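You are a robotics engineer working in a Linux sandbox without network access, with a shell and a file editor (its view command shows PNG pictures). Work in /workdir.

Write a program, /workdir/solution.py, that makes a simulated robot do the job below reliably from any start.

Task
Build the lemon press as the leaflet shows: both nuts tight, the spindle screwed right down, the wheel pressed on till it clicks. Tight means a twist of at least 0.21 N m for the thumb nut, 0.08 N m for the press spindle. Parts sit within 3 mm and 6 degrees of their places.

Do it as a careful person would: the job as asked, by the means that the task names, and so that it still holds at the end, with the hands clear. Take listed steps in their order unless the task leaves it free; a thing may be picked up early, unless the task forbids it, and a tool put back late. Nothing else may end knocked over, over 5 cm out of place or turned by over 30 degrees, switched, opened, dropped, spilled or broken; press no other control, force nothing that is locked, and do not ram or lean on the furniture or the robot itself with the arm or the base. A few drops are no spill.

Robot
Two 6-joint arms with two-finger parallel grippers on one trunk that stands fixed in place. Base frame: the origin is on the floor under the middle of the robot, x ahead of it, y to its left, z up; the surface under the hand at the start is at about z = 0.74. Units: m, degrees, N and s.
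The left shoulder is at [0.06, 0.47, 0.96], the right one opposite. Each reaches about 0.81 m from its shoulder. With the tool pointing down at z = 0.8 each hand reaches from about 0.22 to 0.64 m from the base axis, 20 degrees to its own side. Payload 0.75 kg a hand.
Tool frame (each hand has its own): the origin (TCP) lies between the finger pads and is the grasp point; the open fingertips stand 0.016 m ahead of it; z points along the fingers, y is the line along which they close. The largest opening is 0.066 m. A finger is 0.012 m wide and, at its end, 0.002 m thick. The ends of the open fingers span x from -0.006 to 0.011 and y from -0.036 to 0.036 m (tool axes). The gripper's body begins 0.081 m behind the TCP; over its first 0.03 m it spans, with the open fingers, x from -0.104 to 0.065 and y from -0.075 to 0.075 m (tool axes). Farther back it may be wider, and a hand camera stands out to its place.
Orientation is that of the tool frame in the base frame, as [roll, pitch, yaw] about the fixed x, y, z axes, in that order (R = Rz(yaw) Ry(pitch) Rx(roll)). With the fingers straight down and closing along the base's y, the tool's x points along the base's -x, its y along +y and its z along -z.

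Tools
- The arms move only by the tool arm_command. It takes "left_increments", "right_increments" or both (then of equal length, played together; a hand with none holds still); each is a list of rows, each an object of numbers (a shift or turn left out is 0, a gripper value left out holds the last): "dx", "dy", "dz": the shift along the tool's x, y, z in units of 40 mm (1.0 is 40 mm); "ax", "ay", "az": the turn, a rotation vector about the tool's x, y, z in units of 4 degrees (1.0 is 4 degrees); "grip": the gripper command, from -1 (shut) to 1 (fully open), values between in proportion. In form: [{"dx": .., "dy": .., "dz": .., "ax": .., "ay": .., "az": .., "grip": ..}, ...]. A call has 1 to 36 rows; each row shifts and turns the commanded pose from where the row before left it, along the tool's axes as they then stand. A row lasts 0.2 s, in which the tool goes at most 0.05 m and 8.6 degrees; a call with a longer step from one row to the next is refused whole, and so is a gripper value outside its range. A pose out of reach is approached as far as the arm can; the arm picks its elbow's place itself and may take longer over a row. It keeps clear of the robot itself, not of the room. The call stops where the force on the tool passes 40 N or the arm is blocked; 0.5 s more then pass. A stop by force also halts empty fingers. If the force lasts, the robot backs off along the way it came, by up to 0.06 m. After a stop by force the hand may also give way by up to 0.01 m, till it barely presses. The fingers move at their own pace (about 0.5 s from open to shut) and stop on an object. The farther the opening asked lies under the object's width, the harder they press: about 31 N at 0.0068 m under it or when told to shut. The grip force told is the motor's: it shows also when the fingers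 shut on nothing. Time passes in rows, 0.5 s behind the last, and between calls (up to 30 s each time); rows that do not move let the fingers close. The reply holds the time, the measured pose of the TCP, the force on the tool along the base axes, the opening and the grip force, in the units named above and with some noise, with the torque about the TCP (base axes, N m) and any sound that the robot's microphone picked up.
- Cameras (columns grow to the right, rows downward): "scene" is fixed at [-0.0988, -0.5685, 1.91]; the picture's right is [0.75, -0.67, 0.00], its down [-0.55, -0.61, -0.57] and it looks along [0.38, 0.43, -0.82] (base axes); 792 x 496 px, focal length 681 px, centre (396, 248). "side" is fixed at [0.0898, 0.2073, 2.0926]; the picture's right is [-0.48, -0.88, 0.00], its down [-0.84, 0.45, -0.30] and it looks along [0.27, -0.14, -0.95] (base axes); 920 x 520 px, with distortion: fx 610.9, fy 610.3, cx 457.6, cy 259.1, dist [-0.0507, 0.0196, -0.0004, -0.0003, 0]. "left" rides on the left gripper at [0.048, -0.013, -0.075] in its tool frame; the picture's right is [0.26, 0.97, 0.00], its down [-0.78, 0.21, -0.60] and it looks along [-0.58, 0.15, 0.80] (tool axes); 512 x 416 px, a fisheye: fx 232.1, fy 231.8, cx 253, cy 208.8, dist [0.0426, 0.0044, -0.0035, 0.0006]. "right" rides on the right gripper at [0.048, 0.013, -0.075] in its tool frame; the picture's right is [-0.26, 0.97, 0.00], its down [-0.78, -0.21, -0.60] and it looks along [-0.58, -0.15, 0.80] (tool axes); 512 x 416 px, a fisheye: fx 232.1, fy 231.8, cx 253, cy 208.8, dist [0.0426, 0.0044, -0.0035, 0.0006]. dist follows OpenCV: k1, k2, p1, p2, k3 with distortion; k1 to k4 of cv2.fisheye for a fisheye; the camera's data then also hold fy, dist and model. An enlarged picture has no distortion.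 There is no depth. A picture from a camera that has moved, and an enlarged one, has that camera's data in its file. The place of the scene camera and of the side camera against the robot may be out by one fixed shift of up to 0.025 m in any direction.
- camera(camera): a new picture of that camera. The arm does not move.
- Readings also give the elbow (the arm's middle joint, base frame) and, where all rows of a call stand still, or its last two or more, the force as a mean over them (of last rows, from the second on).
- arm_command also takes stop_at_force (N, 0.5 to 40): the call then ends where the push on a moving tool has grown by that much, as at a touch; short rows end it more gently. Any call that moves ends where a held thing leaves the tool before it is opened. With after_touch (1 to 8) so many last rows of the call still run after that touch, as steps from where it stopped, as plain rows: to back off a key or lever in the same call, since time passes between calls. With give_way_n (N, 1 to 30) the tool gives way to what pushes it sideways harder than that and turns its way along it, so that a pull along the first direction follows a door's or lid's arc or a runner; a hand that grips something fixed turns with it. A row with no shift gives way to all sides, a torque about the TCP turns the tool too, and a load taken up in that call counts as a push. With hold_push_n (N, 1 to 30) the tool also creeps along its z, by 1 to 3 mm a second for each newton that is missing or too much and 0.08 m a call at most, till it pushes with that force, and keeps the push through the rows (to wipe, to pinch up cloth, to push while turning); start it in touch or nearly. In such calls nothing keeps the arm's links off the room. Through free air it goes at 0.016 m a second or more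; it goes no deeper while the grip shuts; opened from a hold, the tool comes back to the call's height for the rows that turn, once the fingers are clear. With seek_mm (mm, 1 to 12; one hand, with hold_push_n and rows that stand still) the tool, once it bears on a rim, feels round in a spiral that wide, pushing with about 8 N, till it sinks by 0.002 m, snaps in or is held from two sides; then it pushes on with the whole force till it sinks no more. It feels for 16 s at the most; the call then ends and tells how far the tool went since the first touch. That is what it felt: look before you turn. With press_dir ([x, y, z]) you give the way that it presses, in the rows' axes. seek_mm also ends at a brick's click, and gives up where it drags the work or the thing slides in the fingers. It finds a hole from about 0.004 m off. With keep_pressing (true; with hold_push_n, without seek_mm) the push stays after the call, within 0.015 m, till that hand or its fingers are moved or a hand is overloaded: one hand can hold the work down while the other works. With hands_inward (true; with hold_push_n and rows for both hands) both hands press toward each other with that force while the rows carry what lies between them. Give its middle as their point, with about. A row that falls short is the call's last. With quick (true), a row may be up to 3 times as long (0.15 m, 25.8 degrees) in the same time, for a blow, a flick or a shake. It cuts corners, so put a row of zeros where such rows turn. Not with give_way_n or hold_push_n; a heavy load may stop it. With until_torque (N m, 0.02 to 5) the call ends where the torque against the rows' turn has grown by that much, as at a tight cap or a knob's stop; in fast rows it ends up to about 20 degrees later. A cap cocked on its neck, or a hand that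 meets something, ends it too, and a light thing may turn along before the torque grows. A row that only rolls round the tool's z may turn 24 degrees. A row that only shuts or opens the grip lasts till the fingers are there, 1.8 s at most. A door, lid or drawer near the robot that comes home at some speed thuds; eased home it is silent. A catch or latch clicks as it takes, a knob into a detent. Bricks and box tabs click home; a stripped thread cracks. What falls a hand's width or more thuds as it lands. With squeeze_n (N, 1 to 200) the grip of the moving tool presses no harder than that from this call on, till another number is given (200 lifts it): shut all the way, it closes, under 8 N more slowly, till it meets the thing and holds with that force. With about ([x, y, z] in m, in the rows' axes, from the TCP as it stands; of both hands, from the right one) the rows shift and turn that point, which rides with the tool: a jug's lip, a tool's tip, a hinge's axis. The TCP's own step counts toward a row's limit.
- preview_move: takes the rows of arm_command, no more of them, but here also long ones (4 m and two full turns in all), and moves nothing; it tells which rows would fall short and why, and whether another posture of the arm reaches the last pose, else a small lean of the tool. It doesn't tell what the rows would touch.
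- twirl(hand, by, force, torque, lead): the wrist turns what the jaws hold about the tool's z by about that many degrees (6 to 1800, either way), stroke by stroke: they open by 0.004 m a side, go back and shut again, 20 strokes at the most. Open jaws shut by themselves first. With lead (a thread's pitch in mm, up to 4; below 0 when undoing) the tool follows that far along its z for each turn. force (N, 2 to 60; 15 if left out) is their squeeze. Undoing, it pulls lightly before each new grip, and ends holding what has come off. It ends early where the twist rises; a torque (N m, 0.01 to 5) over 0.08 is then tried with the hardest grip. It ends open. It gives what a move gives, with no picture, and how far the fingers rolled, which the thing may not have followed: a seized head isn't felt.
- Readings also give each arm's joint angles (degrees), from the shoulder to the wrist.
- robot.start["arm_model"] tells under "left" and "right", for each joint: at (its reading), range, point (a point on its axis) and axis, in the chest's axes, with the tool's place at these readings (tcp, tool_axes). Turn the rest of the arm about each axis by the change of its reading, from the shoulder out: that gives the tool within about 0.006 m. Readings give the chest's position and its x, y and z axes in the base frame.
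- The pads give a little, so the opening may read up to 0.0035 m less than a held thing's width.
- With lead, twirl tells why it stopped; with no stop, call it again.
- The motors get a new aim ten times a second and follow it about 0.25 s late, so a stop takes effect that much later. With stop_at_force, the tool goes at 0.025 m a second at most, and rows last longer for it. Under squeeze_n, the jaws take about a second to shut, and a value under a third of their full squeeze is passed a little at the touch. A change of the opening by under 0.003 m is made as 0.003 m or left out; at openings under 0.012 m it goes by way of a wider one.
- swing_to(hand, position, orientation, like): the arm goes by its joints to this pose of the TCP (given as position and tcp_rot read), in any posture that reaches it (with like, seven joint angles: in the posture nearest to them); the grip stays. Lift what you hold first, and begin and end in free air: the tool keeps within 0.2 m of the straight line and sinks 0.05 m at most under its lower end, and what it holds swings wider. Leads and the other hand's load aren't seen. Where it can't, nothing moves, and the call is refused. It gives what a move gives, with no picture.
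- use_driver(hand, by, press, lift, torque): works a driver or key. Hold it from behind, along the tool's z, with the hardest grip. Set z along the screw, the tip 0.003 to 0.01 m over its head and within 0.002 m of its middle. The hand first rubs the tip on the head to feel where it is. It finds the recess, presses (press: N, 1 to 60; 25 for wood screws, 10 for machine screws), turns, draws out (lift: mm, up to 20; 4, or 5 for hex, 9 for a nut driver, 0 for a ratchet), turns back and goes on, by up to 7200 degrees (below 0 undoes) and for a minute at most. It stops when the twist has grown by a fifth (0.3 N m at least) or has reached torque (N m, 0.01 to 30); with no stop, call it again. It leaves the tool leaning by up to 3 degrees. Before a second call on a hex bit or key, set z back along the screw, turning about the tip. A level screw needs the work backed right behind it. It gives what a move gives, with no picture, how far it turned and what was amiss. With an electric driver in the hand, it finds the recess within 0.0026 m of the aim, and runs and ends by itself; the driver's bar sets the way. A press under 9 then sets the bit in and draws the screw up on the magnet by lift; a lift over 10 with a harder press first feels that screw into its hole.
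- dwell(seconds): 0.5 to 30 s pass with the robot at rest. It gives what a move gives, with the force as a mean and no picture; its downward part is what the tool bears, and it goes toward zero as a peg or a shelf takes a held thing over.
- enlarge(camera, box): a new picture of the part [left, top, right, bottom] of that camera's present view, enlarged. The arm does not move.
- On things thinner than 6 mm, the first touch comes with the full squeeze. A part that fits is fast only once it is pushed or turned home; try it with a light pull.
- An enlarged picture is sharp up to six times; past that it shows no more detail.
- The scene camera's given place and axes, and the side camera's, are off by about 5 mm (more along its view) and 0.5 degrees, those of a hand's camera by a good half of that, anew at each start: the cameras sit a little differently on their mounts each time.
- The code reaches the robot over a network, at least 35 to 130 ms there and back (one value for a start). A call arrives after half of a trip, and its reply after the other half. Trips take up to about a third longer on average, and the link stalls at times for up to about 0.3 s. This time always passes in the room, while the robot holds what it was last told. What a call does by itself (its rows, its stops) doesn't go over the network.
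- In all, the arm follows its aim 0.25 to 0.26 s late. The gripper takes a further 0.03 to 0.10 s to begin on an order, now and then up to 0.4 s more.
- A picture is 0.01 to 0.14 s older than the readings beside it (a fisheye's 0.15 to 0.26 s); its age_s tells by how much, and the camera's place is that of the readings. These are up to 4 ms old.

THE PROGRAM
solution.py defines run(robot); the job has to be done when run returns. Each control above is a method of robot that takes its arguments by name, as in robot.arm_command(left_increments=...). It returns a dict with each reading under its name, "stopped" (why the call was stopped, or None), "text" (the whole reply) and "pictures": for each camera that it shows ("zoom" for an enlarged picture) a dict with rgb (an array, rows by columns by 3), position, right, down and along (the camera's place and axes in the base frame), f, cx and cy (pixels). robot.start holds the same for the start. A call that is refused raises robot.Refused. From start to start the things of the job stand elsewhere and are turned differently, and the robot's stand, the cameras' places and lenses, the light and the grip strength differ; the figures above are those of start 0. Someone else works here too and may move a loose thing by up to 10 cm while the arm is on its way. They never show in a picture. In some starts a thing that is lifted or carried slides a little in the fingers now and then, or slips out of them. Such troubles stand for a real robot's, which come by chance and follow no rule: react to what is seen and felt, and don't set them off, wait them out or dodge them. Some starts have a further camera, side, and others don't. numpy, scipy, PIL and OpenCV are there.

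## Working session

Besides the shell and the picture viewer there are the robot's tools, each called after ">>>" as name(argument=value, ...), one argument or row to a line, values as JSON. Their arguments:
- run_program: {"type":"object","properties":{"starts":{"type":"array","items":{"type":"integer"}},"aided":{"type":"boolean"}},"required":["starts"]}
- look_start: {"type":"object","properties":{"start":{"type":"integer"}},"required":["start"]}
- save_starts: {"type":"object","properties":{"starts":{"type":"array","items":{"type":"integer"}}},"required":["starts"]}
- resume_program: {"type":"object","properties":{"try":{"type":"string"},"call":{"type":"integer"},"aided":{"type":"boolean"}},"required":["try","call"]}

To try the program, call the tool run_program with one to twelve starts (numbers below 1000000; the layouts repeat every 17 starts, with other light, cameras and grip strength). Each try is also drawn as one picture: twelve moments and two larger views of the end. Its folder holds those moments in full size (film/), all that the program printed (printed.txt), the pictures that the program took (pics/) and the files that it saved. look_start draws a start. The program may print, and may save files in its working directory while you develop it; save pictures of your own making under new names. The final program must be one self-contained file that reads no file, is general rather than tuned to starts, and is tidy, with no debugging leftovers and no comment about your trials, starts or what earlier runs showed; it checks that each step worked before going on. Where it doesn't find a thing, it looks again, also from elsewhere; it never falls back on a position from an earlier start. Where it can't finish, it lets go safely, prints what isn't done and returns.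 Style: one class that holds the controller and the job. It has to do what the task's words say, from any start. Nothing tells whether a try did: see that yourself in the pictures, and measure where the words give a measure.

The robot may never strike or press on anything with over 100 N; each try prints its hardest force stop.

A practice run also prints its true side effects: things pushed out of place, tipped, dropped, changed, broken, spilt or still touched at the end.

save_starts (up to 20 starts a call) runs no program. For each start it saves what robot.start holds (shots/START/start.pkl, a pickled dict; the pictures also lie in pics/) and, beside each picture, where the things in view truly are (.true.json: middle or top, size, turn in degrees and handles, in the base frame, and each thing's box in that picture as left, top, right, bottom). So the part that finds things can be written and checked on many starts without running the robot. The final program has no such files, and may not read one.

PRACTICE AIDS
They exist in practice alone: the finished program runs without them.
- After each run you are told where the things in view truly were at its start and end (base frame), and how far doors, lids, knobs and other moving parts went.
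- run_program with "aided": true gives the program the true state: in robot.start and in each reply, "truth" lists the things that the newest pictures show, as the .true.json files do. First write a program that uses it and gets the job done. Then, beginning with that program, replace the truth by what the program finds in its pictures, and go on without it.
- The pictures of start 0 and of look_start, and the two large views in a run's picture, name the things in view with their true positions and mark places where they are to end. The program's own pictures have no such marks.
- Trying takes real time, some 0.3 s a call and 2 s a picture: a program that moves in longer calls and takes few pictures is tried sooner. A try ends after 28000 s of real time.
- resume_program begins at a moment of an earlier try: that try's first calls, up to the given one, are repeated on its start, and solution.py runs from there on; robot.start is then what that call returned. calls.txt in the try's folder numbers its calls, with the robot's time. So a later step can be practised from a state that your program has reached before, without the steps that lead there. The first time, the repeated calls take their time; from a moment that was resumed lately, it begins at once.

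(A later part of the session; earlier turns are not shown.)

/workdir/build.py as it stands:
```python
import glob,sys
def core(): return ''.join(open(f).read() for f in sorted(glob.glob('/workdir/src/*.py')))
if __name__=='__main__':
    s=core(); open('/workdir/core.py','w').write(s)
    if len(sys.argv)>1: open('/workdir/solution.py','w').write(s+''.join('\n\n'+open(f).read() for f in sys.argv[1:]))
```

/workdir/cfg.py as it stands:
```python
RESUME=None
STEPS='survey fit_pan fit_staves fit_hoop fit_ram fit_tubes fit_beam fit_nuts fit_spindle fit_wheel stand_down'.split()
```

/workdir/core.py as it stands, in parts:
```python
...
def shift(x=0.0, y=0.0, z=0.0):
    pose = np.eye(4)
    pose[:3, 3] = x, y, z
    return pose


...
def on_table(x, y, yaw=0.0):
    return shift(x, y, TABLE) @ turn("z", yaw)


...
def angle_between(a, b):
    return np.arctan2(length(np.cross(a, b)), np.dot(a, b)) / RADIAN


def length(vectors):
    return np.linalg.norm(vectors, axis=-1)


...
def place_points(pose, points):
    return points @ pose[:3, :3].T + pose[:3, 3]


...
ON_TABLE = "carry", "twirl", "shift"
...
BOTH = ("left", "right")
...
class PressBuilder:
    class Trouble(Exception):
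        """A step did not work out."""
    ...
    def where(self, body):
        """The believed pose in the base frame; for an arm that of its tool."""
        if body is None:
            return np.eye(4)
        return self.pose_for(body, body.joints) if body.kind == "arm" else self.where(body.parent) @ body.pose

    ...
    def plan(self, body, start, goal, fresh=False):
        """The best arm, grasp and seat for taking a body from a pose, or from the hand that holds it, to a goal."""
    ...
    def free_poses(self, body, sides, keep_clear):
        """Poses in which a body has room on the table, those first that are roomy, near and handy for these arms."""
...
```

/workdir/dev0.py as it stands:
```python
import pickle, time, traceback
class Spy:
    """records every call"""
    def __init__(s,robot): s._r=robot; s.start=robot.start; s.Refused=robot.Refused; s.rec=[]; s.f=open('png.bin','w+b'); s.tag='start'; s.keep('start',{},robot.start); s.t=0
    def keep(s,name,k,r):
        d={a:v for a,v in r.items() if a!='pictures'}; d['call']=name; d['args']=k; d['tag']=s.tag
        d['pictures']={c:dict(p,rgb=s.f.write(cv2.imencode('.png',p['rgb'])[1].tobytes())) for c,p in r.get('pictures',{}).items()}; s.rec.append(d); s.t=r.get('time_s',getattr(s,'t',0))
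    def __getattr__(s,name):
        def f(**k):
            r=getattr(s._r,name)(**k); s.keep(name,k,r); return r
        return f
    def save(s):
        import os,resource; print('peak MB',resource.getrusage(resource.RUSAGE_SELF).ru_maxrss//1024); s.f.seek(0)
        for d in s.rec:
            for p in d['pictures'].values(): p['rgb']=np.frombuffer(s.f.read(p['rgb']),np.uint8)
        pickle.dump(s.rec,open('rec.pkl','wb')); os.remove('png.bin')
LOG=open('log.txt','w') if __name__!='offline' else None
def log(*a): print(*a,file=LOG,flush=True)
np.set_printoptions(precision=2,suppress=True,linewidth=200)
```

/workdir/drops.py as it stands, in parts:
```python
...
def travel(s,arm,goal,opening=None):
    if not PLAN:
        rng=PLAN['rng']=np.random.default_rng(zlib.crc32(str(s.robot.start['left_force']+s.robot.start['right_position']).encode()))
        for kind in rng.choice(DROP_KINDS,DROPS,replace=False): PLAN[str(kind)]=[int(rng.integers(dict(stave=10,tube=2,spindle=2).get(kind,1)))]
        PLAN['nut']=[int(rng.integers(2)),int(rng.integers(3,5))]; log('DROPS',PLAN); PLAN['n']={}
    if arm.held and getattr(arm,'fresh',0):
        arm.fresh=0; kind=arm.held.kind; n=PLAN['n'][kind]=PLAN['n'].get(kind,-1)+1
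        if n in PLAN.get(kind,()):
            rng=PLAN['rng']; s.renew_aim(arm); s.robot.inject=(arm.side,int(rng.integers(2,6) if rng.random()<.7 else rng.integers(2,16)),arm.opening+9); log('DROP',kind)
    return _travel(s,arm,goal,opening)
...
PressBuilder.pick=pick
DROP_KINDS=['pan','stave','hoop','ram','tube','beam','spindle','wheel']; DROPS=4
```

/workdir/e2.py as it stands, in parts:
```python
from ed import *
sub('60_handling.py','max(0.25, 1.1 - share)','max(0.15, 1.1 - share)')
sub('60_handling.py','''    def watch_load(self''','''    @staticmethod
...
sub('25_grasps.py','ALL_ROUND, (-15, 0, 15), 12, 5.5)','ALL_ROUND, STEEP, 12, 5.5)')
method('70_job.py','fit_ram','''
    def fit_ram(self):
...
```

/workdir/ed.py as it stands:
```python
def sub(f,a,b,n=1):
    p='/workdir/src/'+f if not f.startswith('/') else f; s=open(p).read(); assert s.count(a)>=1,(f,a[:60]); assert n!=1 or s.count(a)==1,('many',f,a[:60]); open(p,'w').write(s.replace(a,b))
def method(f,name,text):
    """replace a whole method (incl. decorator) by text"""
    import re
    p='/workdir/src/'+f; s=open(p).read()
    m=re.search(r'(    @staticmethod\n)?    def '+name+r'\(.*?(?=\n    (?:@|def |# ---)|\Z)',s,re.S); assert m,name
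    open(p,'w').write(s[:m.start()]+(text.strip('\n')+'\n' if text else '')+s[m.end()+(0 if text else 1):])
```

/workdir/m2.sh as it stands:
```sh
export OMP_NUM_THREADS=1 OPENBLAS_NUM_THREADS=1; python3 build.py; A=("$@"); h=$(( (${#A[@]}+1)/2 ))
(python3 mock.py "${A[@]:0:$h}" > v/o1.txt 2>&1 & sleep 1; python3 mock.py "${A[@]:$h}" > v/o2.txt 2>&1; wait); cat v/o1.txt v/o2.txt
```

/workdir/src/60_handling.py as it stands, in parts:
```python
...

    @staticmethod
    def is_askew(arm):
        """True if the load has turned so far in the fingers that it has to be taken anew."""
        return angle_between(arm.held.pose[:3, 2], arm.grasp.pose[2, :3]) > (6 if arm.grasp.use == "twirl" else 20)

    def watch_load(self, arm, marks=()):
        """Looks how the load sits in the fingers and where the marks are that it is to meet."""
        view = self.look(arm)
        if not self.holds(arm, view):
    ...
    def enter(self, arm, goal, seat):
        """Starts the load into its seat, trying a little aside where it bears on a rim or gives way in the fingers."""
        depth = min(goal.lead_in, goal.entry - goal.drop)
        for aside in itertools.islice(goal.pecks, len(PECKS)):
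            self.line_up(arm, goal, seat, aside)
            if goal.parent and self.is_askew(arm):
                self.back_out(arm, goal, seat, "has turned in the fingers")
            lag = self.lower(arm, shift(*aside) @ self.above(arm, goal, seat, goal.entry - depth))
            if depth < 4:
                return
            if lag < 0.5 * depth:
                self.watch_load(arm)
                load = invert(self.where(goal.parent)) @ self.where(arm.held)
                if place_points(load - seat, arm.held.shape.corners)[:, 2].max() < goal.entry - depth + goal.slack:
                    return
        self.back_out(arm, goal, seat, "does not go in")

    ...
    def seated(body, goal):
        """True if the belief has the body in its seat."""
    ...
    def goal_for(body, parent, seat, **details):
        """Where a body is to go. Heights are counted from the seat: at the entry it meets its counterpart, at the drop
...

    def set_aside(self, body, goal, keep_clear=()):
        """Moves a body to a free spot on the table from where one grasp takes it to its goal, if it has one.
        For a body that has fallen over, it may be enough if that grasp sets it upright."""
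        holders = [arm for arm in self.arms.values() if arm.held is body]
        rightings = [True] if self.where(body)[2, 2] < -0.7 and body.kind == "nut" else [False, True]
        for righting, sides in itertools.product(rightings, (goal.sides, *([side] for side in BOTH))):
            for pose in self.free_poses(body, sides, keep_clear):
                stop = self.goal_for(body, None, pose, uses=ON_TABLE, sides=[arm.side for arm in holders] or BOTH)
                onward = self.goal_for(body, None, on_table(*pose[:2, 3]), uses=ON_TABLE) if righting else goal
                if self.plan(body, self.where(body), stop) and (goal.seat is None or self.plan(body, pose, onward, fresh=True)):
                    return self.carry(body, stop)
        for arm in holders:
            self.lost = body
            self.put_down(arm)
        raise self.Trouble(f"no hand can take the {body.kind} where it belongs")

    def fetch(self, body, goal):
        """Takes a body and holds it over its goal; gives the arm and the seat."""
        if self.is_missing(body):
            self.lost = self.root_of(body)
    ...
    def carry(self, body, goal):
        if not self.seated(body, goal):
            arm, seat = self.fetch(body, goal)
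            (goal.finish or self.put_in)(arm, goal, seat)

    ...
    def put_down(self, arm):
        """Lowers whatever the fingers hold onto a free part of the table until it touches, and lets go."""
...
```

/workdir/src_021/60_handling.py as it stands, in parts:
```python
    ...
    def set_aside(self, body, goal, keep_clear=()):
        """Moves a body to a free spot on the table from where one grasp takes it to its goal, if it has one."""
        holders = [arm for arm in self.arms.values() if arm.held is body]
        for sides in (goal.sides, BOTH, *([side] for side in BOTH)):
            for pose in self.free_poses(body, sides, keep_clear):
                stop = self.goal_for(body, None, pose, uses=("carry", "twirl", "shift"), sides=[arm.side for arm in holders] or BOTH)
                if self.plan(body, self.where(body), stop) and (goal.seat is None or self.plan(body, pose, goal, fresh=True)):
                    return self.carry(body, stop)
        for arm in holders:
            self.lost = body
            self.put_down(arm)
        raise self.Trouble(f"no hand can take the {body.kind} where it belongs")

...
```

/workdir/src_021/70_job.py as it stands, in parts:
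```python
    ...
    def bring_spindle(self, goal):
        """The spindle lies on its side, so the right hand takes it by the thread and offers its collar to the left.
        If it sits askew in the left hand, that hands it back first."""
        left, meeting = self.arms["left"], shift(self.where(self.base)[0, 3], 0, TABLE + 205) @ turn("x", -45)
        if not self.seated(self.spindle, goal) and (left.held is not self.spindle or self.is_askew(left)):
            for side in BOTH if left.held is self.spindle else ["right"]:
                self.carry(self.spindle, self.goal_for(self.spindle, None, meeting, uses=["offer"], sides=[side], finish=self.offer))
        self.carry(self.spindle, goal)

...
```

```bash
cd /workdir && python3 - <<'EOF'
from ed import *
method('60_handling.py','set_aside','''
    def set_aside(self, body, goal, keep_clear=()):
        """Moves a body to a free spot on the table from where one grasp takes it to its goal, if it has one.
        For a body that has fallen over, it may have to do if that grasp sets it upright."""
        start, holders = self.where(body), [arm for arm in self.arms.values() if arm.held is body]
        rightings = (False, True) if max((start @ alike)[2, 2] for alike in goal.alike) > -0.7 else (True,)
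        if not holders and not self.plan(body, start, self.goal_for(body, None, shift(z=2) @ start, uses=ON_TABLE)):
            raise self.Trouble(f"the {body.kind} lies out of the hands' reach")
        for righting, sides in itertools.product(rightings, (goal.sides, *([side] for side in BOTH))):
            for pose in self.free_poses(body, sides, keep_clear):
                stop = self.goal_for(body, None, pose, uses=ON_TABLE, sides=[arm.side for arm in holders] or BOTH)
                onward = self.goal_for(body, None, on_table(*pose[:2, 3]), uses=ON_TABLE) if righting else goal
                if self.plan(body, start, stop) and (goal.seat is None or self.plan(body, pose, onward, fresh=True)):
                    return self.carry(body, stop)
        for arm in holders:
            self.lost = body
            self.put_down(arm)
        raise self.Trouble(f"no hand can take the {body.kind} where it belongs")
''')
sub('60_handling.py','(goal.sides, *([side] for side in BOTH))','(goal.sides, BOTH, *([side] for side in BOTH))')
sub('60_handling.py','''itertools.product(rightings, (goal.sides, BOTH, *([side] for side in BOTH))):''','''itertools.product(rightings, dict.fromkeys([tuple(goal.sides), BOTH, *zip(BOTH)])):''')
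sub('70_job.py','''        if not self.seated(self.spindle, goal) and (left.held is not self.spindle or self.is_askew(left)):''',
'''        if not self.seated(self.spindle, goal) and not self.plan(self.spindle, self.where(self.spindle), goal):''')
EOF
export OMP_NUM_THREADS=1; python3 build.py; (timeout 500 python3 t66.py tube 1 4 lay/{0,4,5}.pkl > v/o1.txt 2>&1;  timeout 300 python3 t66.py spindle 1 2 lay/{0,4,5}.pkl >> v/o1.txt 2>&1 & timeout 550 python3 t66.py stave 1 3 lay/{4,5,6,7}.pkl > v/o2.txt 2>&1; wait); cat v/o1.txt v/o2.txt
```

```text
0.pkl [ 589. -194.] gap 8 cpu 4 tubeR35>55 tubeR15>15 ok
0.pkl [ 563. -126.] gap 3 cpu 5 tubeR45>45 tubeR15>15 ok
0.pkl [ 684. -213.] gap 33 cpu 2  TROUBLE the tube lies out of the hands' reach
0.pkl [533. -82.] gap 37 cpu 5 tubeR35>55 tubeR15>15 ok
4.pkl [547. -93.] gap 71 cpu 6 tubeR35>55 tubeR30>30 ok
4.pkl [ 435. -122.] gap 32 cpu 7 tubeR35>55 tubeR30>30 ok
4.pkl [532.   0.] gap 64 cpu 4 tubeL35>55 tubeR30>30 ok
4.pkl [561. -85.] gap 38 cpu 7 tubeR35>55 tubeR30>30 ok
5.pkl [ 601. -171.] gap 7 cpu 4 tubeR35>55 tubeR30>30 ok
5.pkl [ 527. -138.] gap 47 cpu 4 tubeR45>45 tubeR30>30 ok
5.pkl [482.  87.] gap 15 cpu 117 tubeL0>0t tubeL35>55 tubeR30>30 ok
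5.pkl [ 537. -173.] gap 26 cpu 3 tubeR45>45 tubeR30>30 ok
0.pkl [ 457. -376.] gap 29 cpu 3 spindleR45>35t spindleR1 spindleL45>0 ok
0.pkl [ 507. -259.] gap 99 cpu 3 spindleR52>29t spindleR1 spindleL45>0 ok
4.pkl [ 474. -161.] gap 54 cpu 3 spindleR45>44t spindleR1 spindleL45>0 ok
4.pkl [ 445. -153.] gap 53 cpu 3 spindleR45>44t spindleR1 spindleL45>0 ok
5.pkl [ 475. -131.] gap 59 cpu 3 spindleR45>44t spindleR1 spindleL45>0 ok
5.pkl [508. -49.] gap 71 cpu 3 spindleR45>38t spindleR1 spindleL45>0 ok
4.pkl [481. 199.] gap 35 cpu 48 st staveL35>55t s s s s s s s s s s ok
4.pkl [394. 274.] gap 7 cpu 9 staveL35>55t staveR15>15 s s s s s s s s s ok
4.pkl [448. 286.] gap 10 cpu 64 st staveL35>55t staveR15>15 s s s s s s s s s ok
5.pkl [457.  71.] gap 25 cpu 8 staveR35>55t staveR15>15 s s s s s s s s s ok
5.pkl [466.  76.] gap 28 cpu 8 staveR35>55t staveR15>15 s s s s s s s s s ok
5.pkl [449. 120.] gap 13 cpu 14 staveL35>55t staveR15>15 s s s s s s s s s ok
6.pkl [499. 100.] gap 14 cpu 8 staveR35>55t staveR15>15 staveL15>15 s s s s s staveL15>15 staveL30>30 staveL15>15 ok
6.pkl [485.  71.] gap 26 cpu 21 staveL35>35t staveR35>55t staveR15>15 staveL15>15 s s s s s staveL15>15 staveL30>30 staveL15>15 ok
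6.pkl [489. 117.] gap 28 cpu 16 st staveR35>55t staveR15>15 staveL15>15 s s s s s staveL15>15 staveL30>30 staveL15>15 ok
7.pkl [476. 126.] gap 4 cpu 52 st staveL35>55t staveR15>15 s s s s s s s s s ok
7.pkl [477. 157.] gap 4 cpu 24 st staveL35>55t staveR15>15 s s s s s s s s s ok
7.pkl [484. 175.] gap 4 cpu 1  TROUBLE the stave lies out of the hands' reach
```

```bash
cd /workdir && python3 - <<'EOF'
from ed import *
method('60_handling.py','is_askew','''
    @staticmethod
    def is_askew(arm):
        """True if the load has turned or slid so far in the fingers that it has to be taken anew."""
        tilt = angle_between(arm.held.pose[:3, 2], arm.grasp.pose[2, :3])
        slide = place_points(arm.held.pose, arm.grasp.pose[:3, 3])
        return tilt > 20 or (arm.grasp.use == "twirl" and (tilt > 6 or length(slide * [1.6, 0, 1]) > 5.5))
''')
sub('60_handling.py','"has turned in the fingers"','"has shifted in the fingers"')
sub('/workdir/drops.py',"PLAN['nut']=[int(rng.integers(2)),int(rng.integers(3,5))]","PLAN['nut']=[int(rng.integers(2,5))]; PLAN['tube']=[int(rng.integers(2))]")
sub('/workdir/drops.py',"DROP_KINDS=['pan','stave','hoop','ram','tube','beam','spindle','wheel']; DROPS=4","DROP_KINDS=['hoop','ram','beam','spindle','wheel']; DROPS=4")
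EOF
export OMP_NUM_THREADS=1; timeout 570 bash m2.sh lay/{0,1,2,3,4,5,6,7,8,10,12,14,15,16}.pkl | cut -c1-330
```

```text
0.pkl t556 looks162 cpu32 nutL0>0t nutR0>0t panR15>15 BASE(368,32,-90;front 278) sssssssssshoopL0>0 ramL0>0 tubeR35>35 tubeR15>15 beamR15>15 nutL0>0 nutR0>0 spindleR1 spindleL45>0 wheelR15>15
1.pkl t631 looks174 cpu44 nutL0>0t nutR15>15t panR0>0 BASE(340,16,-90;front 246) sssssssssshoopL0>0 ramL0>0 tubeR30>30 tubeR15>15 beamR15>15 nutL0>0 nutR0>0 spindleR32>13t spindleR1 spindleL45>0 wheelR15>15
2.pkl t555 looks162 cpu33 nutL0>0t nutR0>0t panR15>15 BASE(332,56,-90;front 238) sssssssssshoopL0>0 ramL15>15 tubeR35>35 tubeR15>15 beamR15>15 nutL0>0 nutR0>0 spindleR1 spindleL45>0 wheelR15>15
3.pkl t557 looks162 cpu33 nutL0>0t nutR0>0t panR0>0 BASE(324,8,-90;front 230) sssssssssshoopL0>0 ramL0>0 tubeR30>30 tubeR30>30 beamR0>0 nutL0>0 nutR0>0 spindleR15 spindleL45>0 wheelR0>0
4.pkl t608 looks174 cpu32 nutL0>0t nutR0>0t panR0>0t panR15>15 BASE(376,36,-90;front 286) sssssssssshoopL0>0 ramL0>0 tubeR35>35 tubeR30>30 beamR15>15 nutL0>0 nutR0>0 spindleR1 spindleL45>0 wheelR15>15
5.pkl t552 looks162 cpu32 nutL0>0t nutR0>0t panR15>15 BASE(340,28,-90;front 246) sssssssssshoopL0>0 ramL0>0 tubeR35>35 tubeR30>30 beamR15>15 nutL0>0 nutR0>0 spindleR3 spindleL45>0 wheelR15>15
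6.pkl t558 looks162 cpu29 nutL0>0t nutR0>0t panR0>0 BASE(352,-12,-90;front 286) staveL15>15 staveL15>15 sssssstaveL15>15 staveL30>30 staveL15>15 hoopL0>0 ramL15>15 tubeR30>30 tubeR15>15 beamR0>0 nutL0>0 nutR0>0 spindleR1 spindleL45>0 wheelR0>0
7.pkl t561 looks162 cpu34 nutL0>0t nutR0>0t panR0>0 BASE(376,36,-90;front 286) sssssssssshoopL0>0 ramL15>15 tubeR35>35 tubeR30>30 beamR15>15 nutL0>0 nutR0>0 spindleR1 spindleL45>0 wheelR15>15
8.pkl t636 looks174 cpu53 nutL0>0t nutR15>15t panL0>0 BASE(324,8,-90;front 230) sssssssssshoopL0>0 ramL0>0 tubeR30>30 tubeR30>30 beamR0>0 nutL0>0 nutR0>0 spindleR6>16t spindleR15 spindleL45>0 wheelR15>15
10.pkl t587 looks168 cpu36 nutL15>15t nutR0>0t panR0>0 BASE(324,8,-90;front 230) sssssssssshoopL0>0 ramL15>15 tubeR30>30 tubeR0>0 beamR0>0 nutL0>0 nutR0>0 spindleR18>9t spindleR15 spindleL45>0 wheelR15>15
12.pkl t554 looks162 cpu35 nutL0>0t nutR0>0t panR15>15 BASE(332,12,-90;front 238) sssssssssshoopL0>0 ramL0>0 tubeR35>35 tubeR30>30 beamR0>0 nutL0>0 nutR0>0 spindleR1 spindleL45>0 wheelR15>15
14.pkl t578 looks168 cpu32 nutL0>0t nutR0>0t panR15>15 BASE(332,36,-90;front 238) sssssssssshoopL0>0 ramL15>15 tubeR30>30 tubeR15>15 beamR15>15 nutL0>0 nutR0>0 spindleR39>33t spindleR1 spindleL45>0 wheelR15>15
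15.pkl t558 looks162 cpu31 nutL0>0t nutR0>0t panR0>0 BASE(328,-8,-90;front 238) sssssssssstaveL15>15 hoopL0>0 ramL0>0 tubeR30>30 tubeR30>30 beamR0>0 nutL0>0 nutR0>0 spindleR1 spindleL45>0 wheelR0>0
16.pkl t630 looks174 cpu36 nutL0>0t nutR0>0t panR0>0 BASE(332,12,-90;front 238) sssssssssshoopL0>0 ramL0>0 tubeR30>30 tubeR15>15 beamR0>0 nutL0>0 nutR0>0 spindleR37>21t spindleR1 spindleL45>0 wheelR15>15
```

```bash
cd /workdir && python3 build.py dev0.py dev1.py drops.py cfg.py
```

```text
(no output)
```

>>> run_program(
  starts=[79,80,81,82,83,84,85,86,87,88],
)

```text
start 79: the program ran to its end; ended at 1009 s after 731 calls; force stops 0; side effects: none; picture: runs/023_start79/film.png
truly, at the start (base frame, m): press base middle [0.497, 0.09, 0.808], turned -90.0 degrees; juice pan middle [0.428, -0.115, 0.75], turned -89.0 degrees; stave middle [0.412, 0.43, 0.777], turned -89.0 degrees; stave middle [0.412, 0.396, 0.777], turned -89.0 degrees; stave middle [0.413, 0.362, 0.777], turned -89.0 degrees; stave middle [0.413, 0.328, 0.777], turned -89.0 degrees; stave middle [0.414, 0.294, 0.777], turned -89.0 degrees; stave middle [0.464, 0.431, 0.777], turned -89.0 degrees; stave middle [0.464, 0.397, 0.777], turned -89.0 degrees; stave middle [0.465, 0.363, 0.777], turned -89.0 degrees; stave middle [0.465, 0.329, 0.777], turned -89.0 degrees; stave middle [0.466, 0.295, 0.777], turned -89.0 degrees; spacer tube middle [0.625, -0.129, 0.792], turned -91.0 degrees; spacer tube middle [0.623, -0.184, 0.792], turned -91.0 degrees; hoop middle [0.556, 0.317, 0.747], turned -89.0 degrees; press ram middle [0.561, 0.481, 0.774], turned 103.0 degrees
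truly, at the end (base frame, m): press base middle [0.375, 0.052, 0.808], turned -92.0 degrees; juice pan middle [0.362, 0.051, 0.762], turned -92.0 degrees; stave middle [0.407, 0.026, 0.788], turned -128.0 degrees; stave middle [0.386, 0.013, 0.788], turned -164.0 degrees; stave middle [0.362, 0.013, 0.788], turned -20.0 degrees; stave middle [0.343, 0.028, 0.788], turned -56.0 degrees; stave middle [0.335, 0.052, 0.788], turned -94.0 degrees; stave middle [0.344, 0.076, 0.788], turned -128.0 degrees; stave middle [0.364, 0.09, 0.788], turned -164.0 degrees; stave middle [0.389, 0.089, 0.788], turned -20.0 degrees; stave middle [0.409, 0.073, 0.788], turned -56.0 degrees; stave middle [0.416, 0.049, 0.788], turned -92.0 degrees; spacer tube middle [0.378, 0.144, 0.798], turned -47.0 degrees; spacer tube middle [0.525, -0.154, 0.763], turned -113.0 degrees; hoop middle [0.375, 0.051, 0.815], turned -129.0 degrees; press ram middle [0.375, 0.05, 0.802], turned 47.0 degrees
solution.py:2163: UserWarning: Gimbal lock detected. Setting third angle to zero since it is not possible to uniquely determine all angles.
  if not head and not(quiet and r is None): log(' '*DEPTH[0]+f'[{len(s.robot.rec)-1}]',name,*[brief(x) for x in a if isinstance(x,Record) and hasattr(x,'kind')],'->',brief(r) if not isinstance(r,dict) else '',extra(s,a,pre) if extra else '',f'cpu{dt:.1f}' if dt>.6 else '')
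EXC fit_tubes Trouble("the tube lies out of the hands' reach")
peak MB 275
real 1277 robot 1008.7

start 80: the program ran to its end; ended at 1365 s after 933 calls; force stops 0; side effects: none; picture: runs/023_start80/film.png
truly, at the start (base frame, m): press base middle [0.471, 0.071, 0.808], turned -100.0 degrees; juice pan middle [0.367, -0.226, 0.75], turned -104.0 degrees; stave middle [0.337, 0.378, 0.777], turned -90.0 degrees; stave middle [0.337, 0.344, 0.777], turned -90.0 degrees; stave middle [0.337, 0.31, 0.777], turned -90.0 degrees; stave middle [0.337, 0.276, 0.777], turned -90.0 degrees; stave middle [0.337, 0.242, 0.777], turned -90.0 degrees; stave middle [0.389, 0.378, 0.777], turned -90.0 degrees; stave middle [0.389, 0.344, 0.777], turned -90.0 degrees; stave middle [0.389, 0.31, 0.777], turned -90.0 degrees; stave middle [0.389, 0.276, 0.777], turned -90.0 degrees; stave middle [0.389, 0.242, 0.777], turned -90.0 degrees; spacer tube middle [0.678, -0.172, 0.792], turned -115.0 degrees; spacer tube middle [0.655, -0.222, 0.792], turned -115.0 degrees; hoop middle [0.506, 0.287, 0.747], turned 96.0 degrees; press ram middle [0.435, 0.451, 0.774], turned 93.0 degrees
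truly, at the end (base frame, m): press base middle [0.332, 0.011, 0.808], turned -91.0 degrees; juice pan middle [0.319, 0.012, 0.762], turned -92.0 degrees; stave middle [0.363, -0.013, 0.788], turned -127.0 degrees; stave middle [0.343, -0.027, 0.788], turned -164.0 degrees; stave middle [0.318, -0.026, 0.788], turned -20.0 degrees; stave middle [0.298, -0.011, 0.788], turned -55.0 degrees; stave middle [0.291, 0.013, 0.788], turned -92.0 degrees; stave middle [0.3, 0.036, 0.788], turned -128.0 degrees; stave middle [0.321, 0.05, 0.788], turned -164.0 degrees; stave middle [0.345, 0.05, 0.788], turned -20.0 degrees; stave middle [0.364, 0.034, 0.788], turned -56.0 degrees; stave middle [0.372, 0.01, 0.788], turned -92.0 degrees; spacer tube middle [0.334, 0.105, 0.798], turned -62.0 degrees; spacer tube middle [0.33, -0.082, 0.798], turned -61.0 degrees; hoop middle [0.331, 0.011, 0.815], turned 55.0 degrees; press ram middle [0.331, 0.01, 0.802], turned 29.0 degrees
EXC fit_spindle Trouble('the spindle cannot be found')
peak MB 269
real 1658 robot 1365.2

start 81: the program ran to its end; ended at 297 s after 175 calls; force stops 0; side effects: none; picture: runs/023_start81/film.png
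truly, at the start (base frame, m): press base middle [0.454, 0.119, 0.808], turned -88.0 degrees; juice pan middle [0.368, -0.1, 0.75], turned -96.0 degrees; stave middle [0.305, 0.417, 0.777], turned -85.0 degrees; stave middle [0.308, 0.383, 0.777], turned -85.0 degrees; stave middle [0.311, 0.349, 0.777], turned -85.0 degrees; stave middle [0.315, 0.315, 0.777], turned -85.0 degrees; stave middle [0.318, 0.281, 0.777], turned -85.0 degrees; stave middle [0.357, 0.421, 0.777], turned -85.0 degrees; stave middle [0.36, 0.388, 0.777], turned -85.0 degrees; stave middle [0.363, 0.354, 0.777], turned -85.0 degrees; stave middle [0.366, 0.32, 0.777], turned -85.0 degrees; stave middle [0.37, 0.286, 0.777], turned -85.0 degrees; spacer tube middle [0.609, -0.101, 0.792], turned -89.0 degrees; spacer tube middle [0.61, -0.156, 0.792], turned -89.0 degrees; hoop middle [0.501, 0.319, 0.747], turned -100.0 degrees; press ram middle [0.534, 0.443, 0.774], turned -85.0 degrees
truly, at the end (base frame, m): press base middle [0.328, 0.111, 0.808], turned -89.0 degrees; juice pan middle [0.315, 0.111, 0.762], turned -89.0 degrees; stave middle [0.305, 0.417, 0.777], turned -85.0 degrees; stave middle [0.308, 0.383, 0.777], turned -85.0 degrees; stave middle [0.311, 0.349, 0.777], turned -85.0 degrees; stave middle [0.315, 0.315, 0.777], turned -85.0 degrees; stave middle [0.318, 0.281, 0.777], turned -85.0 degrees; stave middle [0.357, 0.421, 0.777], turned -85.0 degrees; stave middle [0.36, 0.388, 0.777], turned -85.0 degrees; stave middle [0.363, 0.354, 0.777], turned -85.0 degrees; stave middle [0.366, 0.32, 0.777], turned -85.0 degrees; stave middle [0.37, 0.286, 0.777], turned -85.0 degrees; spacer tube middle [0.609, -0.101, 0.792], turned -89.0 degrees; spacer tube middle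 [0.61, -0.156, 0.792], turned -89.0 degrees; hoop middle [0.501, 0.319, 0.747], turned -100.0 degrees; press ram middle [0.534, 0.443, 0.774], turned -85.0 degrees
EXC fit_pan Trouble('a move was refused: it found no way there; nothing moved')
peak MB 278
real 477 robot 293.9

start 82: the program ran to its end; ended at 671 s after 457 calls; force stops 0; side effects: none; picture: runs/023_start82/film.png
truly, at the start (base frame, m): press base middle [0.468, 0.051, 0.808], turned -84.0 degrees; juice pan middle [0.363, -0.174, 0.75], turned -90.0 degrees; stave middle [0.323, 0.414, 0.777], turned -100.0 degrees; stave middle [0.317, 0.38, 0.777], turned -100.0 degrees; stave middle [0.311, 0.347, 0.777], turned -100.0 degrees; stave middle [0.306, 0.313, 0.777], turned -100.0 degrees; stave middle [0.3, 0.28, 0.777], turned -100.0 degrees; stave middle [0.374, 0.405, 0.777], turned -100.0 degrees; stave middle [0.369, 0.371, 0.777], turned -100.0 degrees; stave middle [0.363, 0.338, 0.777], turned -100.0 degrees; stave middle [0.357, 0.304, 0.777], turned -100.0 degrees; stave middle [0.351, 0.271, 0.777], turned -100.0 degrees; spacer tube middle [0.599, -0.201, 0.792], turned -85.0 degrees; spacer tube middle [0.604, -0.256, 0.792], turned -85.0 degrees; hoop middle [0.473, 0.296, 0.747], turned -167.0 degrees; press ram middle [0.651, 0.397, 0.774], turned 5.0 degrees
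truly, at the end (base frame, m): press base middle [0.339, 0.038, 0.808], turned -90.0 degrees; juice pan middle [0.326, 0.038, 0.762], turned -90.0 degrees; stave middle [0.371, 0.014, 0.788], turned -127.0 degrees; stave middle [0.351, 0.0, 0.788], turned -162.0 degrees; stave middle [0.326, 0.0, 0.788], turned -17.0 degrees; stave middle [0.306, 0.015, 0.788], turned -54.0 degrees; stave middle [0.299, 0.038, 0.788], turned -90.0 degrees; stave middle [0.306, 0.062, 0.788], turned -126.0 degrees; stave middle [0.327, 0.076, 0.788], turned -162.0 degrees; stave middle [0.352, 0.076, 0.788], turned -19.0 degrees; stave middle [0.371, 0.061, 0.788], turned -54.0 degrees; stave middle [0.379, 0.038, 0.788], turned -90.0 degrees; spacer tube middle [0.599, -0.201, 0.792], turned -85.0 degrees; spacer tube middle [0.604, -0.256, 0.792], turned -85.0 degrees; hoop middle [0.339, 0.038, 0.815], turned 167.0 degrees; press ram middle [0.463, 0.417, 0.765], turned 139.0 degrees
EXC fit_ram Trouble('no hand can take the ram where it belongs')
peak MB 262
real 1402 robot 671.0

start 83: the program ran to its end; ended at 696 s after 486 calls; force stops 0; side effects: none; picture: runs/023_start83/film.png
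truly, at the start (base frame, m): press base middle [0.431, -0.021, 0.808], turned -84.0 degrees; juice pan middle [0.369, -0.267, 0.75], turned -96.0 degrees; stave middle [0.333, 0.301, 0.777], turned -105.0 degrees; stave middle [0.324, 0.268, 0.777], turned -105.0 degrees; stave middle [0.315, 0.236, 0.777], turned -105.0 degrees; stave middle [0.306, 0.203, 0.777], turned -105.0 degrees; stave middle [0.297, 0.17, 0.777], turned -105.0 degrees; stave middle [0.383, 0.288, 0.777], turned -105.0 degrees; stave middle [0.374, 0.255, 0.777], turned -105.0 degrees; stave middle [0.365, 0.222, 0.777], turned -105.0 degrees; stave middle [0.356, 0.189, 0.777], turned -105.0 degrees; stave middle [0.347, 0.156, 0.777], turned -105.0 degrees; spacer tube middle [0.69, -0.242, 0.792], turned -76.0 degrees; spacer tube middle [0.704, -0.295, 0.792], turned -76.0 degrees; hoop middle [0.482, 0.204, 0.747], turned -93.0 degrees; press ram middle [0.525, 0.327, 0.774], turned -170.0 degrees
truly, at the end (base frame, m): press base middle [0.332, -0.007, 0.808], turned -90.0 degrees; juice pan middle [0.319, -0.006, 0.762], turned -90.0 degrees; stave middle [0.365, -0.03, 0.788], turned -126.0 degrees; stave middle [0.345, -0.044, 0.788], turned -162.0 degrees; stave middle [0.32, -0.045, 0.788], turned -18.0 degrees; stave middle [0.3, -0.03, 0.788], turned -54.0 degrees; stave middle [0.292, -0.007, 0.788], turned -90.0 degrees; stave middle [0.299, 0.017, 0.788], turned -126.0 degrees; stave middle [0.319, 0.031, 0.788], turned -162.0 degrees; stave middle [0.344, 0.032, 0.788], turned -18.0 degrees; stave middle [0.364, 0.017, 0.788], turned -54.0 degrees; stave middle [0.372, -0.006, 0.788], turned -90.0 degrees; spacer tube middle [0.69, -0.242, 0.792], turned -76.0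 degrees; spacer tube middle [0.704, -0.295, 0.792], turned -76.0 degrees; hoop middle [0.332, -0.007, 0.816], turned -122.0 degrees; press ram middle [0.417, 0.122, 0.782], turned 160.0 degrees
EXC fit_ram Trouble('the ram cannot be found')
peak MB 271
real 927 robot 696.4

start 84: the program ran to its end; ended at 1304 s after 866 calls; force stops 0; side effects: none; picture: runs/023_start84/film.png
truly, at the start (base frame, m): press base middle [0.46, 0.122, 0.808], turned 100.0 degrees; juice pan middle [0.373, -0.131, 0.75], turned 141.0 degrees; stave middle [0.29, 0.435, 0.777], turned -78.0 degrees; stave middle [0.297, 0.402, 0.777], turned -78.0 degrees; stave middle [0.304, 0.369, 0.777], turned -78.0 degrees; stave middle [0.311, 0.335, 0.777], turned -78.0 degrees; stave middle [0.318, 0.302, 0.777], turned -78.0 degrees; stave middle [0.341, 0.446, 0.777], turned -78.0 degrees; stave middle [0.348, 0.413, 0.777], turned -78.0 degrees; stave middle [0.355, 0.379, 0.777], turned -78.0 degrees; stave middle [0.362, 0.346, 0.777], turned -78.0 degrees; stave middle [0.369, 0.313, 0.777], turned -78.0 degrees; spacer tube middle [0.596, -0.113, 0.792], turned -87.0 degrees; spacer tube middle [0.599, -0.167, 0.792], turned -87.0 degrees; hoop middle [0.487, 0.374, 0.747], turned -93.0 degrees; press ram middle [0.558, 0.493, 0.774], turned -107.0 degrees
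truly, at the end (base frame, m): press base middle [0.33, 0.011, 0.808], turned 88.0 degrees; juice pan middle [0.318, 0.011, 0.762], turned -92.0 degrees; stave middle [0.362, -0.014, 0.788], turned -128.0 degrees; stave middle [0.342, -0.028, 0.788], turned -164.0 degrees; stave middle [0.317, -0.027, 0.788], turned -20.0 degrees; stave middle [0.298, -0.013, 0.788], turned -56.0 degrees; stave middle [0.291, 0.011, 0.788], turned -92.0 degrees; stave middle [0.299, 0.035, 0.788], turned -128.0 degrees; stave middle [0.32, 0.049, 0.788], turned -165.0 degrees; stave middle [0.345, 0.047, 0.788], turned -20.0 degrees; stave middle [0.364, 0.033, 0.788], turned -56.0 degrees; stave middle [0.371, 0.009, 0.788], turned -92.0 degrees; spacer tube middle [0.333, 0.104, 0.798], turned -47.0 degrees; spacer tube middle [0.328, -0.083, 0.798], turned -87.0 degrees; hoop middle [0.331, 0.011, 0.815], turned -138.0 degrees; press ram middle [0.331, 0.01, 0.802], turned -168.0 degrees
EXC fit_spindle Trouble('the spindle cannot be found')
peak MB 266
real 1585 robot 1304.2

start 85: the program ran to its end; ended at 830 s after 571 calls; force stops 0; side effects: none; picture: runs/023_start85/film.png
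truly, at the start (base frame, m): press base middle [0.472, -0.002, 0.808], turned -91.0 degrees; juice pan middle [0.352, -0.215, 0.75], turned -93.0 degrees; stave middle [0.392, 0.359, 0.777], turned -98.0 degrees; stave middle [0.388, 0.325, 0.777], turned -98.0 degrees; stave middle [0.383, 0.291, 0.777], turned -98.0 degrees; stave middle [0.378, 0.258, 0.777], turned -98.0 degrees; stave middle [0.374, 0.224, 0.777], turned -98.0 degrees; stave middle [0.444, 0.352, 0.777], turned -98.0 degrees; stave middle [0.439, 0.318, 0.777], turned -98.0 degrees; stave middle [0.435, 0.284, 0.777], turned -98.0 degrees; stave middle [0.43, 0.251, 0.777], turned -98.0 degrees; stave middle [0.425, 0.217, 0.777], turned -98.0 degrees; spacer tube middle [0.652, -0.284, 0.792], turned -102.0 degrees; spacer tube middle [0.641, -0.338, 0.792], turned -102.0 degrees; hoop middle [0.54, 0.233, 0.747], turned -82.0 degrees; press ram middle [0.587, 0.356, 0.774], turned 172.0 degrees
truly, at the end (base frame, m): press base middle [0.384, 0.036, 0.808], turned -88.0 degrees; juice pan middle [0.371, 0.035, 0.762], turned -88.0 degrees; stave middle [0.418, 0.013, 0.788], turned -124.0 degrees; stave middle [0.398, -0.003, 0.788], turned -160.0 degrees; stave middle [0.373, -0.003, 0.788], turned -17.0 degrees; stave middle [0.352, 0.011, 0.788], turned -52.0 degrees; stave middle [0.345, 0.034, 0.788], turned -88.0 degrees; stave middle [0.351, 0.058, 0.788], turned -124.0 degrees; stave middle [0.37, 0.073, 0.788], turned -160.0 degrees; stave middle [0.396, 0.074, 0.788], turned -16.0 degrees; stave middle [0.416, 0.059, 0.788], turned -52.0 degrees; stave middle [0.424, 0.036, 0.788], turned -88.0 degrees; spacer tube middle [0.381, 0.129, 0.798], turned -28.0 degrees; spacer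 tube middle [0.596, -0.269, 0.749], turned 155.0 degrees; hoop middle [0.384, 0.036, 0.815], turned -151.0 degrees; press ram middle [0.385, 0.033, 0.802], turned 130.0 degrees
EXC fit_tubes Trouble('the tube cannot be found')
peak MB 285
real 1054 robot 829.9

start 86: the program ran to its end; ended at 696 s after 486 calls; force stops 0; side effects: none; picture: runs/023_start86/film.png
truly, at the start (base frame, m): press base middle [0.467, 0.124, 0.808], turned -87.0 degrees; juice pan middle [0.346, -0.123, 0.75], turned 103.0 degrees; stave middle [0.296, 0.436, 0.777], turned -94.0 degrees; stave middle [0.294, 0.402, 0.777], turned -94.0 degrees; stave middle [0.292, 0.368, 0.777], turned -94.0 degrees; stave middle [0.289, 0.334, 0.777], turned -94.0 degrees; stave middle [0.287, 0.3, 0.777], turned -94.0 degrees; stave middle [0.348, 0.432, 0.777], turned -94.0 degrees; stave middle [0.346, 0.398, 0.777], turned -94.0 degrees; stave middle [0.343, 0.365, 0.777], turned -94.0 degrees; stave middle [0.341, 0.331, 0.777], turned -94.0 degrees; stave middle [0.339, 0.297, 0.777], turned -94.0 degrees; spacer tube middle [0.591, -0.131, 0.792], turned -89.0 degrees; spacer tube middle [0.592, -0.186, 0.792], turned -89.0 degrees; hoop middle [0.483, 0.375, 0.747], turned -80.0 degrees; press ram middle [0.625, 0.464, 0.774], turned 156.0 degrees
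truly, at the end (base frame, m): press base middle [0.334, 0.021, 0.808], turned -92.0 degrees; juice pan middle [0.321, 0.021, 0.762], turned -92.0 degrees; stave middle [0.365, -0.003, 0.788], turned -128.0 degrees; stave middle [0.345, -0.017, 0.788], turned -164.0 degrees; stave middle [0.32, -0.016, 0.788], turned -20.0 degrees; stave middle [0.3, -0.001, 0.788], turned -56.0 degrees; stave middle [0.294, 0.023, 0.788], turned -92.0 degrees; stave middle [0.302, 0.046, 0.788], turned -128.0 degrees; stave middle [0.323, 0.06, 0.788], turned -164.0 degrees; stave middle [0.348, 0.058, 0.788], turned -20.0 degrees; stave middle [0.367, 0.043, 0.788], turned -54.0 degrees; stave middle [0.374, 0.02, 0.788], turned -92.0 degrees; spacer tube middle [0.591, -0.131, 0.792], turned -89.0 degrees; spacer tube middle [0.592, -0.186, 0.792], turned -89.0 degrees; hoop middle [0.409, 0.109, 0.765], turned -129.0 degrees; press ram middle [0.625, 0.464, 0.774], turned 156.0 degrees
EXC fit_hoop Trouble('the hoop cannot be found')
peak MB 274
real 919 robot 695.9

start 87: the program ran to its end; ended at 750 s after 510 calls; force stops 0; side effects: none; picture: runs/023_start87/film.png
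truly, at the start (base frame, m): press base middle [0.478, 0.066, 0.808], turned -92.0 degrees; juice pan middle [0.385, -0.155, 0.75], turned -89.0 degrees; stave middle [0.289, 0.386, 0.777], turned -76.0 degrees; stave middle [0.298, 0.353, 0.777], turned -76.0 degrees; stave middle [0.306, 0.32, 0.777], turned -76.0 degrees; stave middle [0.314, 0.287, 0.777], turned -76.0 degrees; stave middle [0.323, 0.254, 0.777], turned -76.0 degrees; stave middle [0.34, 0.399, 0.777], turned -76.0 degrees; stave middle [0.348, 0.366, 0.777], turned -76.0 degrees; stave middle [0.356, 0.333, 0.777], turned -76.0 degrees; stave middle [0.365, 0.3, 0.777], turned -76.0 degrees; stave middle [0.373, 0.267, 0.777], turned -76.0 degrees; spacer tube middle [0.595, -0.161, 0.792], turned -82.0 degrees; spacer tube middle [0.603, -0.215, 0.792], turned -82.0 degrees; hoop middle [0.488, 0.328, 0.747], turned -37.0 degrees; press ram middle [0.631, 0.422, 0.774], turned 47.0 degrees
truly, at the end (base frame, m): press base middle [0.334, 0.057, 0.808], turned -90.0 degrees; juice pan middle [0.32, 0.057, 0.762], turned -90.0 degrees; stave middle [0.366, 0.034, 0.788], turned -127.0 degrees; stave middle [0.346, 0.019, 0.788], turned 18.0 degrees; stave middle [0.321, 0.018, 0.788], turned -18.0 degrees; stave middle [0.301, 0.033, 0.788], turned -54.0 degrees; stave middle [0.294, 0.057, 0.788], turned -90.0 degrees; stave middle [0.301, 0.08, 0.788], turned -127.0 degrees; stave middle [0.321, 0.095, 0.788], turned 18.0 degrees; stave middle [0.346, 0.095, 0.788], turned -18.0 degrees; stave middle [0.366, 0.08, 0.788], turned -54.0 degrees; stave middle [0.374, 0.056, 0.788], turned -90.0 degrees; spacer tube middle [0.595, -0.161, 0.792], turned -82.0 degrees; spacer tube middle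 [0.603, -0.215, 0.792], turned -82.0 degrees; hoop middle [0.413, 0.235, 0.758], turned -49.0 degrees; press ram middle [0.631, 0.422, 0.774], turned 47.0 degrees
EXC fit_hoop Trouble('the hoop is not where it was')
peak MB 274
real 996 robot 750.3

start 88: the program ran to its end; ended at 1642 s after 1112 calls; force stops 0; side effects: none; picture: runs/023_start88/film.png
truly, at the start (base frame, m): press base middle [0.457, 0.071, 0.808], turned -97.0 degrees; juice pan middle [0.404, -0.213, 0.75], turned -60.0 degrees; stave middle [0.304, 0.418, 0.777], turned -86.0 degrees; stave middle [0.306, 0.384, 0.777], turned -86.0 degrees; stave middle [0.309, 0.35, 0.777], turned -86.0 degrees; stave middle [0.311, 0.316, 0.777], turned -86.0 degrees; stave middle [0.313, 0.282, 0.777], turned -86.0 degrees; stave middle [0.356, 0.421, 0.777], turned -86.0 degrees; stave middle [0.358, 0.387, 0.777], turned -86.0 degrees; stave middle [0.36, 0.353, 0.777], turned -86.0 degrees; stave middle [0.363, 0.319, 0.777], turned -86.0 degrees; stave middle [0.365, 0.286, 0.777], turned -86.0 degrees; spacer tube middle [0.647, -0.189, 0.792], turned -61.0 degrees; spacer tube middle [0.674, -0.237, 0.792], turned -61.0 degrees; hoop middle [0.489, 0.261, 0.747], turned -92.0 degrees; press ram middle [0.476, 0.422, 0.774], turned 33.0 degrees
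truly, at the end (base frame, m): press base middle [0.329, 0.016, 0.808], turned -90.0 degrees; juice pan middle [0.316, 0.016, 0.762], turned -91.0 degrees; stave middle [0.362, -0.008, 0.788], turned -127.0 degrees; stave middle [0.341, -0.023, 0.788], turned -163.0 degrees; stave middle [0.316, -0.022, 0.788], turned -18.0 degrees; stave middle [0.296, -0.007, 0.788], turned -54.0 degrees; stave middle [0.289, 0.016, 0.788], turned -91.0 degrees; stave middle [0.297, 0.04, 0.788], turned -127.0 degrees; stave middle [0.317, 0.054, 0.788], turned -163.0 degrees; stave middle [0.342, 0.054, 0.788], turned -19.0 degrees; stave middle [0.362, 0.039, 0.788], turned -54.0 degrees; stave middle [0.37, 0.015, 0.788], turned -91.0 degrees; spacer tube middle [0.329, 0.11, 0.798], turned -15.0 degrees; spacer tube middle [0.328, -0.076, 0.798], turned 47.0 degrees; hoop middle [0.329, 0.015, 0.815], turned -135.0 degrees; press ram middle [0.33, 0.014, 0.802], turned -21.0 degrees
solution.py:2163: UserWarning: Gimbal lock detected. Setting third angle to zero since it is not possible to uniquely determine all angles.
  if not head and not(quiet and r is None): log(' '*DEPTH[0]+f'[{len(s.robot.rec)-1}]',name,*[brief(x) for x in a if isinstance(x,Record) and hasattr(x,'kind')],'->',brief(r) if not isinstance(r,dict) else '',extra(s,a,pre) if extra else '',f'cpu{dt:.1f}' if dt>.6 else '')
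solution.py:2155: UserWarning: Gimbal lock detected. Setting third angle to zero since it is not possible to uniquely determine all angles.
  if head: log(' '*DEPTH[0]+f'[{len(s.robot.rec)-1} t{s.robot.t:.0f}]>',name,*map(brief,a))
DONE
peak MB 275
real 1965 robot 1642.0
```

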